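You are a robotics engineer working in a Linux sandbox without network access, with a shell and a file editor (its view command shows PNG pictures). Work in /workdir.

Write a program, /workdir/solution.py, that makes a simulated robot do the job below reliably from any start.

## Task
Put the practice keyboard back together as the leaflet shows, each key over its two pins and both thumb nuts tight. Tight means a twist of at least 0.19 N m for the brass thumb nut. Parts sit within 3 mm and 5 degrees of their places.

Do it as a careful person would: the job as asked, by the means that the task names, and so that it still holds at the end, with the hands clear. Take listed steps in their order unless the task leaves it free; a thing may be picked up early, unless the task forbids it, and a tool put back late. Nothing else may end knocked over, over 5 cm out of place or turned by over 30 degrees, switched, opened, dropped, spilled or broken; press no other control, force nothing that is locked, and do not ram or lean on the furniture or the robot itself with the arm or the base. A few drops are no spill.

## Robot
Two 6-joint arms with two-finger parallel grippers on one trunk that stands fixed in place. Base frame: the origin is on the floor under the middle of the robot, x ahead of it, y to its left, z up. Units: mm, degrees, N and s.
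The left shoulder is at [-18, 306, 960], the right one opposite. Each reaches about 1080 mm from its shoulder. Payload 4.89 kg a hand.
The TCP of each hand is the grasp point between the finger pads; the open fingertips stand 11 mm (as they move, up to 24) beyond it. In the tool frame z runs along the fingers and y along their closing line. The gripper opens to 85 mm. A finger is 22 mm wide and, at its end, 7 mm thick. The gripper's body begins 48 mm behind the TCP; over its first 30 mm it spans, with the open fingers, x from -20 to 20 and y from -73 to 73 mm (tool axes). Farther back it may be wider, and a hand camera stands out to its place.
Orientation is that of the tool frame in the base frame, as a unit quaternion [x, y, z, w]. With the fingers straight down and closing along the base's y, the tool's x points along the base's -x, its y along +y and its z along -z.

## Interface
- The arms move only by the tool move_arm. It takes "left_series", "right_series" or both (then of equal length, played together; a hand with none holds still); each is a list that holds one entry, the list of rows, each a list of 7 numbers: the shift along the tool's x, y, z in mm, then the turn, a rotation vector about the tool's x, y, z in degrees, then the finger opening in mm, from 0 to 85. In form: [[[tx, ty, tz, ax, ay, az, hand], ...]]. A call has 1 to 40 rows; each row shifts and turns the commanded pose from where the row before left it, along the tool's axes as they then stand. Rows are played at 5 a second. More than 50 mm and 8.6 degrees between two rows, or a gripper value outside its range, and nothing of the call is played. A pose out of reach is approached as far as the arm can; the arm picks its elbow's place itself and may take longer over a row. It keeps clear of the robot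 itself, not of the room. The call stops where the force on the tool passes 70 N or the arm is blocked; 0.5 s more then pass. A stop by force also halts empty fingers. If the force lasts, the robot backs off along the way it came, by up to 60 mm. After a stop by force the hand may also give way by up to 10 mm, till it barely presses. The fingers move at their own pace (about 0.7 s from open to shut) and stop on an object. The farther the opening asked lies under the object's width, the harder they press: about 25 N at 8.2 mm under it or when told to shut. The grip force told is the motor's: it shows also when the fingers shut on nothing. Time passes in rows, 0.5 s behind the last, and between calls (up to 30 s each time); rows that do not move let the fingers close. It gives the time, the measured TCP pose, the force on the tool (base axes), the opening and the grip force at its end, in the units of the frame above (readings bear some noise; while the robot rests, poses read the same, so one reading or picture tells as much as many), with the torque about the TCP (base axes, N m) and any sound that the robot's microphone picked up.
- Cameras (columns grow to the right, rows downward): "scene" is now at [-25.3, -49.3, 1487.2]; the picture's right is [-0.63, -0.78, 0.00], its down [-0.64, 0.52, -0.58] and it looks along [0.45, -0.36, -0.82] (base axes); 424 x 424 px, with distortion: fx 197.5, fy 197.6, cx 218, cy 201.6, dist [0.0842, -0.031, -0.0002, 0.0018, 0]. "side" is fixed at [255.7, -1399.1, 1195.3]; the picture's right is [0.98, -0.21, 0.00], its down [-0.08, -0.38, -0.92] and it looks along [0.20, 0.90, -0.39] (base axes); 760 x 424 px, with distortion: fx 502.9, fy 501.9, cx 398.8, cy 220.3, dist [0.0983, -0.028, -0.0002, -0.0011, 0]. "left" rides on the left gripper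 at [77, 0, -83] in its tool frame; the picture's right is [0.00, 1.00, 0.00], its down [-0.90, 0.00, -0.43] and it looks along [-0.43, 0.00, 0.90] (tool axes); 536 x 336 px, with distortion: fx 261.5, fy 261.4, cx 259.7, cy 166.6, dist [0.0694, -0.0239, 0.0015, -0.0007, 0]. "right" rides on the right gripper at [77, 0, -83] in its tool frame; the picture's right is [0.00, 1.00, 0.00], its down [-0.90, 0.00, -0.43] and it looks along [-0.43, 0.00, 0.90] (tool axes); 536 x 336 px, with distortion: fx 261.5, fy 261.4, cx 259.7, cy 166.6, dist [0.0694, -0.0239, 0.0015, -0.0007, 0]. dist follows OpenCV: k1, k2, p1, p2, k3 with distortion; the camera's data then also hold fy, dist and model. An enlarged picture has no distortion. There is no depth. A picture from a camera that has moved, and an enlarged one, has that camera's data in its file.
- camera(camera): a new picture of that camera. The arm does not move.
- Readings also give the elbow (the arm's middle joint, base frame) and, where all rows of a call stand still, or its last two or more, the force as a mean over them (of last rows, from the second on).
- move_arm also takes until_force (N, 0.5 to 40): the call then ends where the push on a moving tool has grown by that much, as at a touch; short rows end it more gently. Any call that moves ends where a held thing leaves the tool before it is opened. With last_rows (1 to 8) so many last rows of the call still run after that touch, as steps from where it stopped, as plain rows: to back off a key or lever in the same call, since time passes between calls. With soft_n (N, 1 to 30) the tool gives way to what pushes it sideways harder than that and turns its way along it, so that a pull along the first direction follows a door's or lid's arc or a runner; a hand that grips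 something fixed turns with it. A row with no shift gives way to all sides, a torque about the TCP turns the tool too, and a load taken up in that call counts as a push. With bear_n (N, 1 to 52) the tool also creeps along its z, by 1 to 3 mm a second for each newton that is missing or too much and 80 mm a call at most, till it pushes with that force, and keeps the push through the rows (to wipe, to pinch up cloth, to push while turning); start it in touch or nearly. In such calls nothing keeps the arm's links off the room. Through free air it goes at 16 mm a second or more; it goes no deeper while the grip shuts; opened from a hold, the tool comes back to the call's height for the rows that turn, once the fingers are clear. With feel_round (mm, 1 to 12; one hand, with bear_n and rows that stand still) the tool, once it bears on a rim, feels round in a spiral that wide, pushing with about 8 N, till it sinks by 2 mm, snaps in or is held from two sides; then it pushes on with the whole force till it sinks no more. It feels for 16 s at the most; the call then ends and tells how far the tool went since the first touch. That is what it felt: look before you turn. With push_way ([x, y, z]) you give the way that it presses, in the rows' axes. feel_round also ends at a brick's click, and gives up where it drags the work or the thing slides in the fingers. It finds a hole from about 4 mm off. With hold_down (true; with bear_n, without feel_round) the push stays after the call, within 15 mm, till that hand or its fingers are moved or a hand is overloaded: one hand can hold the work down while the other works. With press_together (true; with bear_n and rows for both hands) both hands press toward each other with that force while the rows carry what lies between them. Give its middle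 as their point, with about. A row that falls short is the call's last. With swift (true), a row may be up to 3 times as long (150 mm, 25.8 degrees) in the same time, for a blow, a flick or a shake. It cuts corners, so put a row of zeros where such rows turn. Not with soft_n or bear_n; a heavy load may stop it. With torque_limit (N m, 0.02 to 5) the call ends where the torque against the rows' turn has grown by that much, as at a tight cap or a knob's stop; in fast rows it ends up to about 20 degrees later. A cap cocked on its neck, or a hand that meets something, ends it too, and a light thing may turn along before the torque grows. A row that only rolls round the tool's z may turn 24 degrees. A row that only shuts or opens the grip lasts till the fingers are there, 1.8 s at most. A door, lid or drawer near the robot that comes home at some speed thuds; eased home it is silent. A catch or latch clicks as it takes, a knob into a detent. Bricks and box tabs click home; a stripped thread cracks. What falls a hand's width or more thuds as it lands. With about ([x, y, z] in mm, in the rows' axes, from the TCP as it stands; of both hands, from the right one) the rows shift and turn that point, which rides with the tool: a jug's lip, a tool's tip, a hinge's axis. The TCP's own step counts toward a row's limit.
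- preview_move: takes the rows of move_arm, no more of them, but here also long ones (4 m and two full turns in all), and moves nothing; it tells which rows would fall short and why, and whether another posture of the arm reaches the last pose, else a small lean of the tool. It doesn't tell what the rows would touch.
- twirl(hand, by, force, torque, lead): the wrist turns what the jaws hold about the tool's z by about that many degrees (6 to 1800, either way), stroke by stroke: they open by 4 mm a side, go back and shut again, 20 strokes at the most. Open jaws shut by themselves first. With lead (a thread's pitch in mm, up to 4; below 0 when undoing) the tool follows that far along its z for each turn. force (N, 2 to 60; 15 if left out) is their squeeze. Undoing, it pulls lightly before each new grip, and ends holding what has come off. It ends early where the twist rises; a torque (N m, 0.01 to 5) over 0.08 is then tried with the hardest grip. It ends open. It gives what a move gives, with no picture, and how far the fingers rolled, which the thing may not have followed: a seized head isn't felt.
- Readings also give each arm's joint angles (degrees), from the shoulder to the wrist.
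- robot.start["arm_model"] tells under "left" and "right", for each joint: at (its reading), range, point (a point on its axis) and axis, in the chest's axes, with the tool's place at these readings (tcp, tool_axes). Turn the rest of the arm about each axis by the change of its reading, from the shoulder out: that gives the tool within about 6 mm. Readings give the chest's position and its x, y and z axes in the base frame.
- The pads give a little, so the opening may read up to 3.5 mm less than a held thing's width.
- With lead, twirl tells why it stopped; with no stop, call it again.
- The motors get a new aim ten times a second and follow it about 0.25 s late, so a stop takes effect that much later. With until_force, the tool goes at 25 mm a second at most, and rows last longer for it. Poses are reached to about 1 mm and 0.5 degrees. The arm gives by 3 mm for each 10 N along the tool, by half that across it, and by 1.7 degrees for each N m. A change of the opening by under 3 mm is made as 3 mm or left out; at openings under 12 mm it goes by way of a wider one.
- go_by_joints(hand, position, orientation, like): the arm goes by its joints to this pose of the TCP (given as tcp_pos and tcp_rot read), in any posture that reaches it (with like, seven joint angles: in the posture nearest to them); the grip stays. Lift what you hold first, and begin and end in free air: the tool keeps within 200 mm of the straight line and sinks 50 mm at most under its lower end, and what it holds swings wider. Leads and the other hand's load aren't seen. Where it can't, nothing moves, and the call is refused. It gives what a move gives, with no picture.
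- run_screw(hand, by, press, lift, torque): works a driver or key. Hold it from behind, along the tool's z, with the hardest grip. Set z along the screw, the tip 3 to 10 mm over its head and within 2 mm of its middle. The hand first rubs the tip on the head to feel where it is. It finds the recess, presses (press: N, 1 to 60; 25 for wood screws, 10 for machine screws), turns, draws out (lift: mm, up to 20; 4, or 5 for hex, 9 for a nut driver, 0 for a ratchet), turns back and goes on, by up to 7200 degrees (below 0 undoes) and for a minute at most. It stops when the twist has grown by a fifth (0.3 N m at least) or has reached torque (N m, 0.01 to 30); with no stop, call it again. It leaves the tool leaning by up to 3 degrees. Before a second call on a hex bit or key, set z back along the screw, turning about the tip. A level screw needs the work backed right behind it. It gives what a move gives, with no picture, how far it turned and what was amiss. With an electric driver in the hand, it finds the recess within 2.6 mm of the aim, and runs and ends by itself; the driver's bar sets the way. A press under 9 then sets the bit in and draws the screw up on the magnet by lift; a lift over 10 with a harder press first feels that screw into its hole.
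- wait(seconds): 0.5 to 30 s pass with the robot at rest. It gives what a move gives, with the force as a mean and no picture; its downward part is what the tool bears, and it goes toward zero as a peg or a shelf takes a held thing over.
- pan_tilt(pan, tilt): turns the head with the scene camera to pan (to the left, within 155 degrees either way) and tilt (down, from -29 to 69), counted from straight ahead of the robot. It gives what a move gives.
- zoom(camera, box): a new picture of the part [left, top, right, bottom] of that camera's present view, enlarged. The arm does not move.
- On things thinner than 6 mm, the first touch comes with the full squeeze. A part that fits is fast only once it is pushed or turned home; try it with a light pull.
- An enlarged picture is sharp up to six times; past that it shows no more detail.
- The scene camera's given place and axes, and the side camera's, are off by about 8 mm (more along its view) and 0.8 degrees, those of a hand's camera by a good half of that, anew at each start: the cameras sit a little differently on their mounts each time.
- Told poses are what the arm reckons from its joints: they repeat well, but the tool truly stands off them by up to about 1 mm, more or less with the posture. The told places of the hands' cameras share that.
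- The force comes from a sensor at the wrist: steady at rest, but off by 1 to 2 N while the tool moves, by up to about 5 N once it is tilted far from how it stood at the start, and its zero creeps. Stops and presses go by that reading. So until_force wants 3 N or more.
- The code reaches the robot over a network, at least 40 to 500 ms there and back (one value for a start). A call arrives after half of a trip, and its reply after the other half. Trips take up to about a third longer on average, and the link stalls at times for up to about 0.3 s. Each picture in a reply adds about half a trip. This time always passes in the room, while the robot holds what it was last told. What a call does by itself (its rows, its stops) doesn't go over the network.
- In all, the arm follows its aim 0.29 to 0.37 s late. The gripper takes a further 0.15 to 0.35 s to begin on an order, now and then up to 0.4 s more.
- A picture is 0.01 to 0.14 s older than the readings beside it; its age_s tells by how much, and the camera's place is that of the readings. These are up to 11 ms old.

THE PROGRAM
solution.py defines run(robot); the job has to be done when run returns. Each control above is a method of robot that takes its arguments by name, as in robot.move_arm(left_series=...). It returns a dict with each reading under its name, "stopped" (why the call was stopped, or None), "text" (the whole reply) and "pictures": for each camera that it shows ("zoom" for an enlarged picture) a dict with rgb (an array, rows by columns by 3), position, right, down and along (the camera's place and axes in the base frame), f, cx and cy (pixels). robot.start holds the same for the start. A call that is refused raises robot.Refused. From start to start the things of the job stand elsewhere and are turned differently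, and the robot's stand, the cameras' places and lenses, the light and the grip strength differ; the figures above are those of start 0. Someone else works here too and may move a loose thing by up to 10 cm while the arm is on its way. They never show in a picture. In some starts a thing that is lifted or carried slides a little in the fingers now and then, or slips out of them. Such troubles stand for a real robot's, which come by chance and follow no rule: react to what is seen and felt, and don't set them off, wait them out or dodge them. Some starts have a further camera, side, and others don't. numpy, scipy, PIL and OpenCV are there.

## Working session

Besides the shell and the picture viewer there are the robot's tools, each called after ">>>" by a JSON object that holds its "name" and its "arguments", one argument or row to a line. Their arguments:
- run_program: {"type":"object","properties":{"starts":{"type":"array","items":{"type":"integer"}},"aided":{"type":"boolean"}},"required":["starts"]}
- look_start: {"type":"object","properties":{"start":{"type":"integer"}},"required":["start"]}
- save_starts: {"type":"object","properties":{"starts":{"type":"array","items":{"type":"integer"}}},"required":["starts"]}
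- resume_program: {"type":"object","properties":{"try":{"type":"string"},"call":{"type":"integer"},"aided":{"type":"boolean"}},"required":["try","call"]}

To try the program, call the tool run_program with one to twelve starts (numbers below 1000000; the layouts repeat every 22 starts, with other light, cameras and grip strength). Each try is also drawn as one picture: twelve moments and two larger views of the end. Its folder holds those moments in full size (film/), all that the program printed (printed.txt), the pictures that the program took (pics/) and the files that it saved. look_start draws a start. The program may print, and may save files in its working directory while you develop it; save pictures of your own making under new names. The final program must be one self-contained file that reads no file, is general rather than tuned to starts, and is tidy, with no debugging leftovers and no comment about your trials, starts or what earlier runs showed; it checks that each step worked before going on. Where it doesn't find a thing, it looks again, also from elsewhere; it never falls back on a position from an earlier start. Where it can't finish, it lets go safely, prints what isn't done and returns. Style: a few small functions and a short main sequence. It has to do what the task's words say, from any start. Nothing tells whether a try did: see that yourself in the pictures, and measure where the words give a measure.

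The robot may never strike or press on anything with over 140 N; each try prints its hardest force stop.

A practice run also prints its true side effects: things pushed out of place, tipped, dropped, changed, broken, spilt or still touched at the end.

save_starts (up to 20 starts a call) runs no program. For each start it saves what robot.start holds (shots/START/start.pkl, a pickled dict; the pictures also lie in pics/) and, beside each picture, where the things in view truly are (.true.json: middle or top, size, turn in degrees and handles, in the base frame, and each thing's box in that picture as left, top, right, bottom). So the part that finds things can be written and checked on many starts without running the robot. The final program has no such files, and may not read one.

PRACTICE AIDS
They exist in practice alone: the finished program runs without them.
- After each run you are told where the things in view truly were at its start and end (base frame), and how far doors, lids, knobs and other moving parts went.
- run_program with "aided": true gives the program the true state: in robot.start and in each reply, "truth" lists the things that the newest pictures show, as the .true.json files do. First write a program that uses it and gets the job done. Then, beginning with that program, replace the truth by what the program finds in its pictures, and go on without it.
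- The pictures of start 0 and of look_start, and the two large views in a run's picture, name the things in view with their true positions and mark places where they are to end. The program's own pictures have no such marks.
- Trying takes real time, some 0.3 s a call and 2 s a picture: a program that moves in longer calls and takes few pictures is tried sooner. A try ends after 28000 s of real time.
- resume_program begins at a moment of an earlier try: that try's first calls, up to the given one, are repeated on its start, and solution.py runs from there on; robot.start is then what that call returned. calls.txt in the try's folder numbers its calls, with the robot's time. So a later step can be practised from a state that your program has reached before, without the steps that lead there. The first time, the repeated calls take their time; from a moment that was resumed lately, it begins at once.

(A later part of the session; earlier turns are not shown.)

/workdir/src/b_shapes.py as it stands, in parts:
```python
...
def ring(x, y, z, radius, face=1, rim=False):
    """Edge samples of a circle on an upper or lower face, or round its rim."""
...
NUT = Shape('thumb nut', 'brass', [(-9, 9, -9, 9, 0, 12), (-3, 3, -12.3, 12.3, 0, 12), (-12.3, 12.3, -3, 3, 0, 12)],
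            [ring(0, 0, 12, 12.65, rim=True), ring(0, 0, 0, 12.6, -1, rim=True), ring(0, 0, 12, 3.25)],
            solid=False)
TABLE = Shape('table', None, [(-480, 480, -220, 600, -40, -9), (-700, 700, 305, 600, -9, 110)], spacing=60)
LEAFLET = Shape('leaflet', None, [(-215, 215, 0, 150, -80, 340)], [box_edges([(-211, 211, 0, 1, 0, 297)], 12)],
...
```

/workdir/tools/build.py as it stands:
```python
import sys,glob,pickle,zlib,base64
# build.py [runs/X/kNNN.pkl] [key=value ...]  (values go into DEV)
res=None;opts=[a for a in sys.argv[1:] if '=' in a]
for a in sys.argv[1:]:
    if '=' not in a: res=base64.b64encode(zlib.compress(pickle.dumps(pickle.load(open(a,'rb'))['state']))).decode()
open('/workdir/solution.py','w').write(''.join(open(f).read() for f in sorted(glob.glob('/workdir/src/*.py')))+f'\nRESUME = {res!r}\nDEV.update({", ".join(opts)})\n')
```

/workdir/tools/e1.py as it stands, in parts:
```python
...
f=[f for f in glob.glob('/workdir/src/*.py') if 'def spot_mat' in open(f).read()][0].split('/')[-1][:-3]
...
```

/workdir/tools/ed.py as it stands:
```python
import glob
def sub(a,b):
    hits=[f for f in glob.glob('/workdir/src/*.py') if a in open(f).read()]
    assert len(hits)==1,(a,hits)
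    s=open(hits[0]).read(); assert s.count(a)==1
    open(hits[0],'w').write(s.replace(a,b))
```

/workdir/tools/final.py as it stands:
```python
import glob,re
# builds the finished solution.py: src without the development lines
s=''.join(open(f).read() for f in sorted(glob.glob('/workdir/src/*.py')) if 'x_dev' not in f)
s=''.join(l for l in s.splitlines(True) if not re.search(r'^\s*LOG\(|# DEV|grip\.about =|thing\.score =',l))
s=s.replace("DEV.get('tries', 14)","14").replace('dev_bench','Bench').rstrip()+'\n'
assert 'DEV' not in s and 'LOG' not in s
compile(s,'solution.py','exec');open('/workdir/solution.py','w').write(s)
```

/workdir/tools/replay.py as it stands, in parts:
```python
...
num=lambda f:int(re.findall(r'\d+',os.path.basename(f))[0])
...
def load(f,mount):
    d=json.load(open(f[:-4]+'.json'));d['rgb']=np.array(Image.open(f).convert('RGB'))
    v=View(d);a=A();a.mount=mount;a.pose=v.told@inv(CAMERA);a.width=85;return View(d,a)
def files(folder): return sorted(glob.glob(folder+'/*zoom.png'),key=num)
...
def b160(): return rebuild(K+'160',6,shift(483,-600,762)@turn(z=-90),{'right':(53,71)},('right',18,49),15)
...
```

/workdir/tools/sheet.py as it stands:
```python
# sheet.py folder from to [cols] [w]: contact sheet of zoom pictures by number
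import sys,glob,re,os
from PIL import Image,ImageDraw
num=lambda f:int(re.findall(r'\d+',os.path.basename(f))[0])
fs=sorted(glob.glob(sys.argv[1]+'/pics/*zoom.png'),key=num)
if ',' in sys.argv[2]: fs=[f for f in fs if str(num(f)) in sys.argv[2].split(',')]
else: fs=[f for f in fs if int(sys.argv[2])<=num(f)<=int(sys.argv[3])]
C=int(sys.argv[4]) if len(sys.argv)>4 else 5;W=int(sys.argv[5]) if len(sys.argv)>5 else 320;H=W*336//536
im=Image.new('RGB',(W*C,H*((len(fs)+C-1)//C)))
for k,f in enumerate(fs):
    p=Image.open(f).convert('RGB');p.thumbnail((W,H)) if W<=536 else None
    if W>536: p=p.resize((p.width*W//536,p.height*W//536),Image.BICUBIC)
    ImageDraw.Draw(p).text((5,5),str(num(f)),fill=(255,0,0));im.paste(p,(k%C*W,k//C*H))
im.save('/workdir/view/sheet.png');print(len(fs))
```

View /workdir/view/sheet.png

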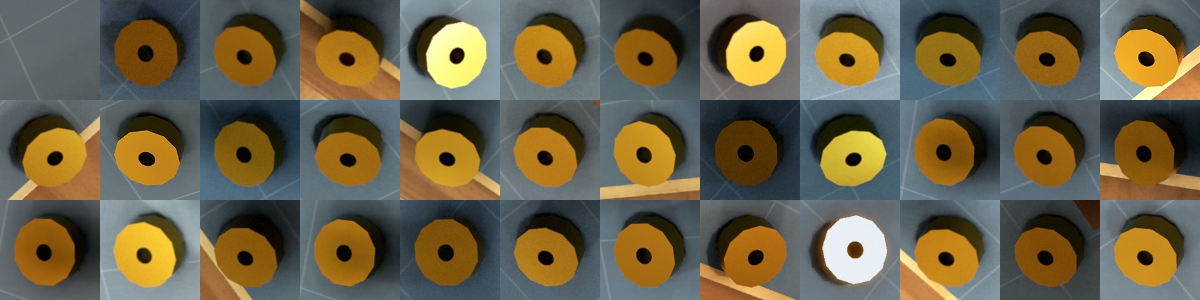

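```bash
cd /workdir/tools; cat > e13.py <<'EOF'
from ed import *
sub('''            [ring(0, 0, 12, 12.65, rim=True), ring(0, 0, 0, 12.6, -1, rim=True), ring(0, 0, 12, 3.25)],
            solid=False)
''','''            [ring(0, 0, 12, 12.65, rim=True), ring(0, 0, 2, 12.65, -1, rim=True), ring(0, 0, 12, 3.25),
             ring(0, 0, 0, 8, -1), ring(0, 0, 0, 3.25, -1)], solid=False)
''')
EOF
python e13.py
cat > t79.py <<'EOF'
from replay import *
b,V=b160();fs=files(K+'160/pics')
z=[json.load(open(f[:-4]+'.json'))['position'][2] for f in fs]
k=[i for i in range(25,len(z)-5) if abs(z[i]-1084)<4 and abs(z[i+1]-1084)<4][0]
calls=[int(l.split()[0]) for l in open(K+'160/calls.txt') if 'zoom' in l];print(len(calls),len(fs),[num(f) for f in fs[k-4:k+12]],calls[k+4])
d=pickle.load(open(sorted(glob.glob('/workdir/runs/034_*/k001.pkl'))[0],'rb'))['state']
lens={n:dict({q:json.load(open(f'{K}160/pics/000_{n}.json'))[q] for q in ('f','cx','cy')},size=(336,536,3)) for n in ('left','right')}
st=dict(leaflet=b.leaflet.pose,mat=b.mat,frame=b.frame,loose=[],seated=int(sys.argv[1]),arms=[dict(mount=a.mount,calibrated=a.calibrated,held=None) for a in b.arms],start=dict(d['start'],lens=lens))
pickle.dump(dict(state=st),open(K+'160/k.pkl','wb'))
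os.system(f'python sheet.py {K}160 {num(fs[k-3])} {num(fs[k+6])} 5 260')
EOF
python t79.py 15
```

```text
10
484 484 [684, 687, 690, 711, 723, 726, 729, 732, 735, 738, 741, 744, 747, 752, 759, 783] 683
```

View /workdir/view/sheet.png

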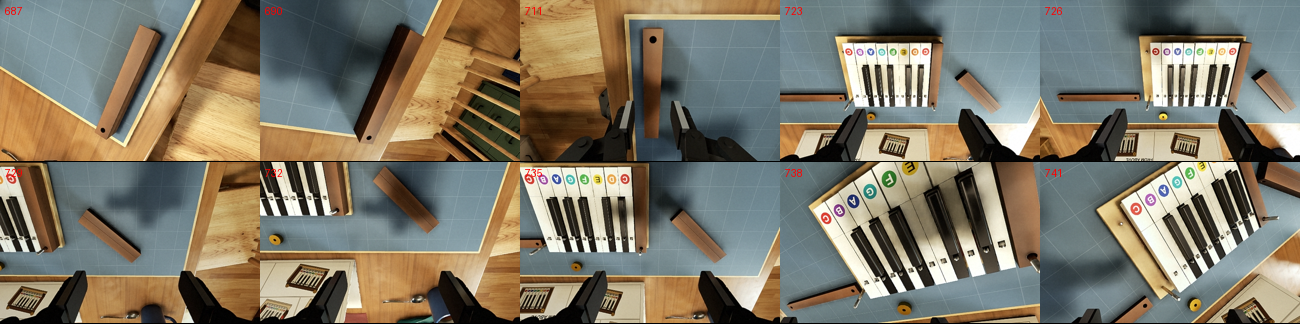

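```bash
cd /workdir; python tools/build.py keep040/160/k.pkl upto=16 tries=6; tail -4 keep040/160/calls.txt
```

```text
1908 2658.7 s move_arm
1909 2658.9 s zoom
1910 2660.1 s move_arm
1911 2662.5 s move_arm
```

>>> {"name": "resume_program", "arguments": {
  "try": "040_start160",
  "call": 683
}}

```text
start 160: the program ran to its end; ended at 1023 s after 93 calls; force stops 0; side effects: none; picture: runs/041_start160/film.png
truly, at the start (base frame, mm): key frame middle [483.0, -600.0, 798.0], turned -90.0 degrees; red dot key middle [390.0, -308.0, 769.0], turned -90.0 degrees; black key middle [379.0, -780.0, 775.0], turned -90.0 degrees; orange dot key middle [653.0, -362.0, 769.0], turned -91.0 degrees; black key middle [399.0, -824.0, 775.0], turned -106.0 degrees; yellow dot key middle [390.0, -196.0, 769.0], turned -90.0 degrees; green dot key middle [390.0, -420.0, 769.0], turned -90.0 degrees; black key middle [379.0, -876.0, 775.0], turned -90.0 degrees; teal dot key middle [580.0, -308.0, 769.0], turned -90.0 degrees; black key middle [379.0, -924.0, 775.0], turned -90.0 degrees; blue dot key middle [390.0, -252.0, 769.0], turned -90.0 degrees; black key middle [379.0, -972.0, 775.0], turned -90.0 degrees; purple dot key middle [580.0, -420.0, 769.0], turned -90.0 degrees; wide red dot key middle [390.0, -364.0, 769.0], turned -90.0 degrees; contact strip middle [498.0, -881.0, 764.0], turned -84.0 degrees; cheek block middle [580.0, -252.0, 776.0], turned -90.0 degrees
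truly, at the end (base frame, mm): key frame middle [483.0, -600.0, 798.0], turned -90.0 degrees; red dot key middle [485.0, -518.0, 799.0], turned -90.0 degrees; black key middle [509.0, -623.0, 805.0], turned -90.0 degrees; orange dot key middle [485.0, -541.0, 799.0], turned -90.0 degrees; black key middle [509.0, -650.0, 805.0], turned -90.0 degrees; yellow dot key middle [486.0, -564.0, 799.0], turned -90.0 degrees; green dot key middle [486.0, -587.0, 799.0], turned -90.0 degrees; black key middle [509.0, -526.0, 805.0], turned -90.0 degrees; teal dot key middle [486.0, -611.0, 799.0], turned -90.0 degrees; black key middle [508.0, -555.0, 805.0], turned -91.0 degrees; blue dot key middle [485.0, -635.0, 799.0], turned -90.0 degrees; black key middle [509.0, -597.0, 805.0], turned -90.0 degrees; purple dot key middle [486.0, -658.0, 799.0], turned -90.0 degrees; wide red dot key middle [485.0, -681.0, 799.0], turned -90.0 degrees; contact strip middle [498.0, -600.0, 782.0], turned -90.0 degrees; cheek block middle [485.0, -493.0, 794.0], turned -90.0 degrees
```

```bash
cd /workdir; grep -v "frame\|miss \|held" $(ls -d runs/041*)/log.txt | cut -c1-170 | tail -40
```

```text
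[0|0|683] === STEP 15 cheek block #1
[9|876|690] sought 4
[9|876|697] stock 18 #2
[15|890|708] close 0.73 cheek block [-0.77 -0.81  0.3   0.05  0.21  0.21] at [-242.   61.   11.] 90 #3
[19|898|713] pregrasp right (0, 9, 0, 0, 90, 0) 14 0.83 [ 1.05 -0.25 -0.19 -0.07  0.    0.1 ] #4
[21|902|716]    down [-0.42 -0.33  0.55 -0.03  0.38 -0.26]
[22|904|718]    closed 34.4 [-0.13  0.43  0.82]
[29|927|746]    down [-0.09  0.81 -0.14  0.12 -0.24  0.34]
[30|929|748]    closed 22.1 [-2.44  2.16 -3.63]
[35|945|767]    down [-0.35  0.21 -0.09  0.05 -0.07  0.07]
[36|946|769]    closed 22.1 [2.65 2.74 0.62]
[44|966|791]    ! move_arm stopped in row 25 (right hand): the force on the tool changed by as much as was asked; the commanded []
[44|966|791] put down [-0.74 -0.68  1.29  0.28 -0.19  0.28] [-340.   60.   17.]
[52|977|800] close 1.0 cheek block [-1.21 -0.8   0.05  0.07  0.47 -0.21] at [-339.   59.   17.] 0 #6
[76|988|809] pregrasp right (10, 7, 180, 0, 0, 0) 14 0.75 [-0.47 -0.66  0.77 -0.11 -0.07 -0.29] #7
[78|993|812]    down [-0.19 -0.22  0.69  0.11 -0.04  0.29]
[79|994|814]    closed 22.1 [0.21 0.66 0.39]
[85|1010|834] lowered 1.6 drop 5 [ 0.2  1.  -0.5]
[93|1022|844] seated 0.86 [ 0.46 -0.92 -0.59  0.14 -0.13 -0.04] [0.52 1.01 0.81] False #10
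[93|1022|845] Traceback (most recent call last):
  File "solution.py", line 1591, in run
    if all(persist(bench, assemble, *step) for step in STEPS):
       ~~~^^^^^^^^^^^^^^^^^^^^^^^^^^^^^^^^^^^^^^^^^^^^^^^^^^^
  File "solution.py", line 1591, in <genexpr>
    if all(persist(bench, assemble, *step) for step in STEPS):
           ~~~~~~~^^^^^^^^^^^^^^^^^^^^^^^^
  File "solution.py", line 1568, in persist
    if k >= DEV.get('upto', 99): raise SystemError('upto')
                                 ^^^^^^^^^^^^^^^^^^^^^^^^^
SystemError: upto
```

>>> {"name": "resume_program", "arguments": {
  "try": "040_start160",
  "call": 1911
}}

```text
start 160: the program ran to its end; ended at 2832 s after 94 calls; force stops 0; side effects: none; picture: runs/042_start160/film.png
truly, at the start (base frame, mm): key frame middle [483.0, -600.0, 798.0], turned -90.0 degrees; red dot key middle [390.0, -308.0, 769.0], turned -90.0 degrees; black key middle [379.0, -780.0, 775.0], turned -90.0 degrees; orange dot key middle [653.0, -362.0, 769.0], turned -91.0 degrees; black key middle [399.0, -824.0, 775.0], turned -106.0 degrees; yellow dot key middle [390.0, -196.0, 769.0], turned -90.0 degrees; green dot key middle [390.0, -420.0, 769.0], turned -90.0 degrees; black key middle [379.0, -876.0, 775.0], turned -90.0 degrees; teal dot key middle [580.0, -308.0, 769.0], turned -90.0 degrees; black key middle [379.0, -924.0, 775.0], turned -90.0 degrees; blue dot key middle [390.0, -252.0, 769.0], turned -90.0 degrees; black key middle [379.0, -972.0, 775.0], turned -90.0 degrees; purple dot key middle [580.0, -420.0, 769.0], turned -90.0 degrees; wide red dot key middle [390.0, -364.0, 769.0], turned -90.0 degrees; contact strip middle [498.0, -881.0, 764.0], turned -84.0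 degrees; cheek block middle [580.0, -252.0, 776.0], turned -90.0 degrees
truly, at the end (base frame, mm): key frame middle [483.0, -600.0, 798.0], turned -90.0 degrees; red dot key middle [485.0, -518.0, 799.0], turned -90.0 degrees; black key middle [510.0, -623.0, 805.0], turned -90.0 degrees; orange dot key middle [485.0, -541.0, 799.0], turned -90.0 degrees; black key middle [509.0, -651.0, 805.0], turned -90.0 degrees; yellow dot key middle [486.0, -565.0, 799.0], turned -90.0 degrees; green dot key middle [486.0, -588.0, 799.0], turned -90.0 degrees; black key middle [510.0, -526.0, 805.0], turned -90.0 degrees; teal dot key middle [486.0, -612.0, 799.0], turned -90.0 degrees; black key middle [508.0, -555.0, 805.0], turned -90.0 degrees; blue dot key middle [486.0, -635.0, 799.0], turned -90.0 degrees; black key middle [510.0, -597.0, 805.0], turned -90.0 degrees; purple dot key middle [486.0, -658.0, 799.0], turned -90.0 degrees; wide red dot key middle [486.0, -682.0, 799.0], turned -90.0 degrees; contact strip middle [499.0, -600.0, 782.0], turned -90.0 degrees; cheek block middle [485.0, -494.0, 794.0], turned -90.0 degrees
```

```bash
cd /workdir; grep -v "frame\|miss \|held\|^ " $(ls -d runs/042*)/log.txt | cut -c1-150 | tail -30
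```

```text
[0|0|2183] === STEP 15 cheek block #1
[9|2676|2190] sought 4
[9|2676|2202] stock 18 #2
[15|2695|2215] close 0.98 cheek block [-0.15  1.33 -0.15  0.43  0.09 -0.25] at [ 212. -148.   17.] 180 #3
[19|2704|2222] pregrasp right (0, 9, 0, 0, 180, 0) 14 0.84 [-0.12  0.71 -0.3  -0.19  0.02  0.07] #4
[21|2708|2225]    down [ 0.22 -0.71 -0.   -0.04  0.07  0.08]
[22|2710|2227]    closed 22.1 [-0.34  0.62  0.42]
[30|2735|2257]    down [-0.35 -0.05 -0.94  0.08 -0.01 -0.02]
[31|2736|2259]    closed 22.1 [-1.36  2.04 -4.31]
[36|2754|2282]    down [-0.25  0.68 -0.88  0.    0.14  0.17]
[37|2756|2284]    closed 22.1 [2.42 2.32 0.19]
[45|2776|2304]    ! move_arm stopped in row 24 (right hand): the force on the tool changed by as much as was asked; the commanded []
[45|2776|2304] put down [ 0.47  0.36  0.39 -0.39 -0.14  0.21] [-340.   60.   17.]
[53|2786|2314] close 1.04 cheek block [ 0.4  -0.41  0.58 -0.02  0.59 -0.07] at [-340.   61.   18.] 0 #6
[77|2798|2323] pregrasp right (10, 7, 180, 0, 0, 0) 14 0.83 [-0.04 -0.11  0.58  0.13 -0.04 -0.15] #7
[79|2802|2326]    down [-1.08 -0.64 -0.13 -0.    0.05 -0.01]
[80|2804|2327]    closed 22.1 [-0.52  0.54  0.49]
[86|2820|2362] lowered 0.1 drop 5 [-0.4  1.7  1.2]
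[94|2832|2374] seated 0.86 [ 0.59 -0.07 -0.62  0.1  -0.19  0.09] [0.71 0.14 0.79] False #10
[94|2832|2374] Traceback (most recent call last):
SystemError: upto
```

```bash
cd /workdir && ls src tools bak
```

```text
033: 11/12 DONE, 74 failed (rail not found) (src = bak/v7)
leaflet now fitted (422 wide, shifts per layout); grip force 21..42 N. 034: dev 96,118,100,104,101,109 (src = bak/v8)
034: 6/6 DONE
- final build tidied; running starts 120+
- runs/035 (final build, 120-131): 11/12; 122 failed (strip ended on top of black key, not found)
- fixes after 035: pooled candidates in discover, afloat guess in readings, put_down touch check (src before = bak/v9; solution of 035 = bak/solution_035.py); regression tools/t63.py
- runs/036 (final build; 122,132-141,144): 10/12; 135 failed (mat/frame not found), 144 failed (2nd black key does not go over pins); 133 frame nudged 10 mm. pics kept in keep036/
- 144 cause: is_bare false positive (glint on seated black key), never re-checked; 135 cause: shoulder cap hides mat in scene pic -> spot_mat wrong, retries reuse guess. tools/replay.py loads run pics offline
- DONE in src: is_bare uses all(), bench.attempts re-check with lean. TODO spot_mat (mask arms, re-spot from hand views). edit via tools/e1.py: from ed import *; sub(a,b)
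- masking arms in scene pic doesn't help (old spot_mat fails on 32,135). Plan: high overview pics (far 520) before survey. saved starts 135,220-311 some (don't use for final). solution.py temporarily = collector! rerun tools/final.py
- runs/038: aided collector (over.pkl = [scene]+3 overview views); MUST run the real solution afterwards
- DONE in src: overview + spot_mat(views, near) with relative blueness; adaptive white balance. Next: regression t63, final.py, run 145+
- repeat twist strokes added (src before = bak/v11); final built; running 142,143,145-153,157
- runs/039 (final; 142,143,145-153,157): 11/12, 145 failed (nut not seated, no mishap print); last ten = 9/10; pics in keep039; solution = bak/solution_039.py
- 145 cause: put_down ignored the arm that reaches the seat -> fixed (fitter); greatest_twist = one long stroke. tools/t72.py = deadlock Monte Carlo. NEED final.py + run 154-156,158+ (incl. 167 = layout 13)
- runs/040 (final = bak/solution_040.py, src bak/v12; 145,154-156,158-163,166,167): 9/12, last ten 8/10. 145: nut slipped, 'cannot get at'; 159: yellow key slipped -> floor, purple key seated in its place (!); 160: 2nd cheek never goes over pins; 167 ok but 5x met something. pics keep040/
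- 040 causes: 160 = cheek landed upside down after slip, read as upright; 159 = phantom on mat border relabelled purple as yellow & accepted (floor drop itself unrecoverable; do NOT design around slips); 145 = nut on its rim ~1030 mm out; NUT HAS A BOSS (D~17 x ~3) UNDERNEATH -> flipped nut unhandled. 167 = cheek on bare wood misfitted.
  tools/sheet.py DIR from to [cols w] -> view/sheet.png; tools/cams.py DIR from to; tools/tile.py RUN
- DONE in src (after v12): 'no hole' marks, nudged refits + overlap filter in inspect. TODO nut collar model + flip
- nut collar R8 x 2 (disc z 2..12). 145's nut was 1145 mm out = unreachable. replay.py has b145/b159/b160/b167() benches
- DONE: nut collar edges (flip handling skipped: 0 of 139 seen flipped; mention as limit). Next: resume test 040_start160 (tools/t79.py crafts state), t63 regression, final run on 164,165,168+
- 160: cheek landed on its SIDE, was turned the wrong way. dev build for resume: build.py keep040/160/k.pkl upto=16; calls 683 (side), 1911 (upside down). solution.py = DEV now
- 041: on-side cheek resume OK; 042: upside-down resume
bak:
solution_035.py
solution_036.py
solution_039.py
solution_040.py
v1
v10
v11
v12
v2
v3
v4
v5
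v6
v7
v8
v9

src:
a_core.py
b_shapes.py
c_arm.py
d_mat.py
e_fit.py
f_find.py
g_plan.py
h_look.py
i_act.py
x_dev.py
y_main.py

tools:
base.py
build.py
cams.py
crop.py
digest.py
e1.py
e10.py
e11.py
e12.py
e13.py
e9.py
ed.py
final.py
frame_fit.pkl
lay.py
lib.py
low.py
m_det.py
m_frame.py
m_frame2.py
m_grip.py
m_pins.py
meas.py
mont.py
replay.py
seats.py
sheet.py
show.py
slides.py
sub.py
survey.py
t1.py
t10.py
t11.py
t12.py
t13.py
t14.py
t15.py
t16.py
t17.py
t18.py
t19.py
t2.py
t20.py
t21.py
t22.py
t23.py
t24.py
t25.py
t26.py
t27.py
t28.py
t29.py
t3.py
t30.py
t31.py
t32.py
t33.py
t34.py
t35.py
t36.py
t37.py
t38.py
t39.py
t4.py
t40.py
t5.py
t50.py
t51.py
t52.py
t53.py
t54.py
t6.py
t60.py
t61.py
t62.py
t63.py
t64.py
t65.py
t66.py
t67.py
t68.py
t69.py
t7.py
t70.py
t71.py
t72.py
t73.py
t74.py
t75.py
t76.py
t77.py
t78.py
t79.py
t8.py
t9.py
tile.py
x_collect.py
```

```bash
cd /workdir && python tools/final.py && wc solution.py && awk 'length>125' solution.py | head && mkdir -p bak/v13 && cp src/* bak/v13/ 2>/dev/null; grep -n -i "pickle\|open(\|imwrite\|log.txt\|truth\|debug" solution.py
```

```text
 1518 10121 76545 solution.py
```

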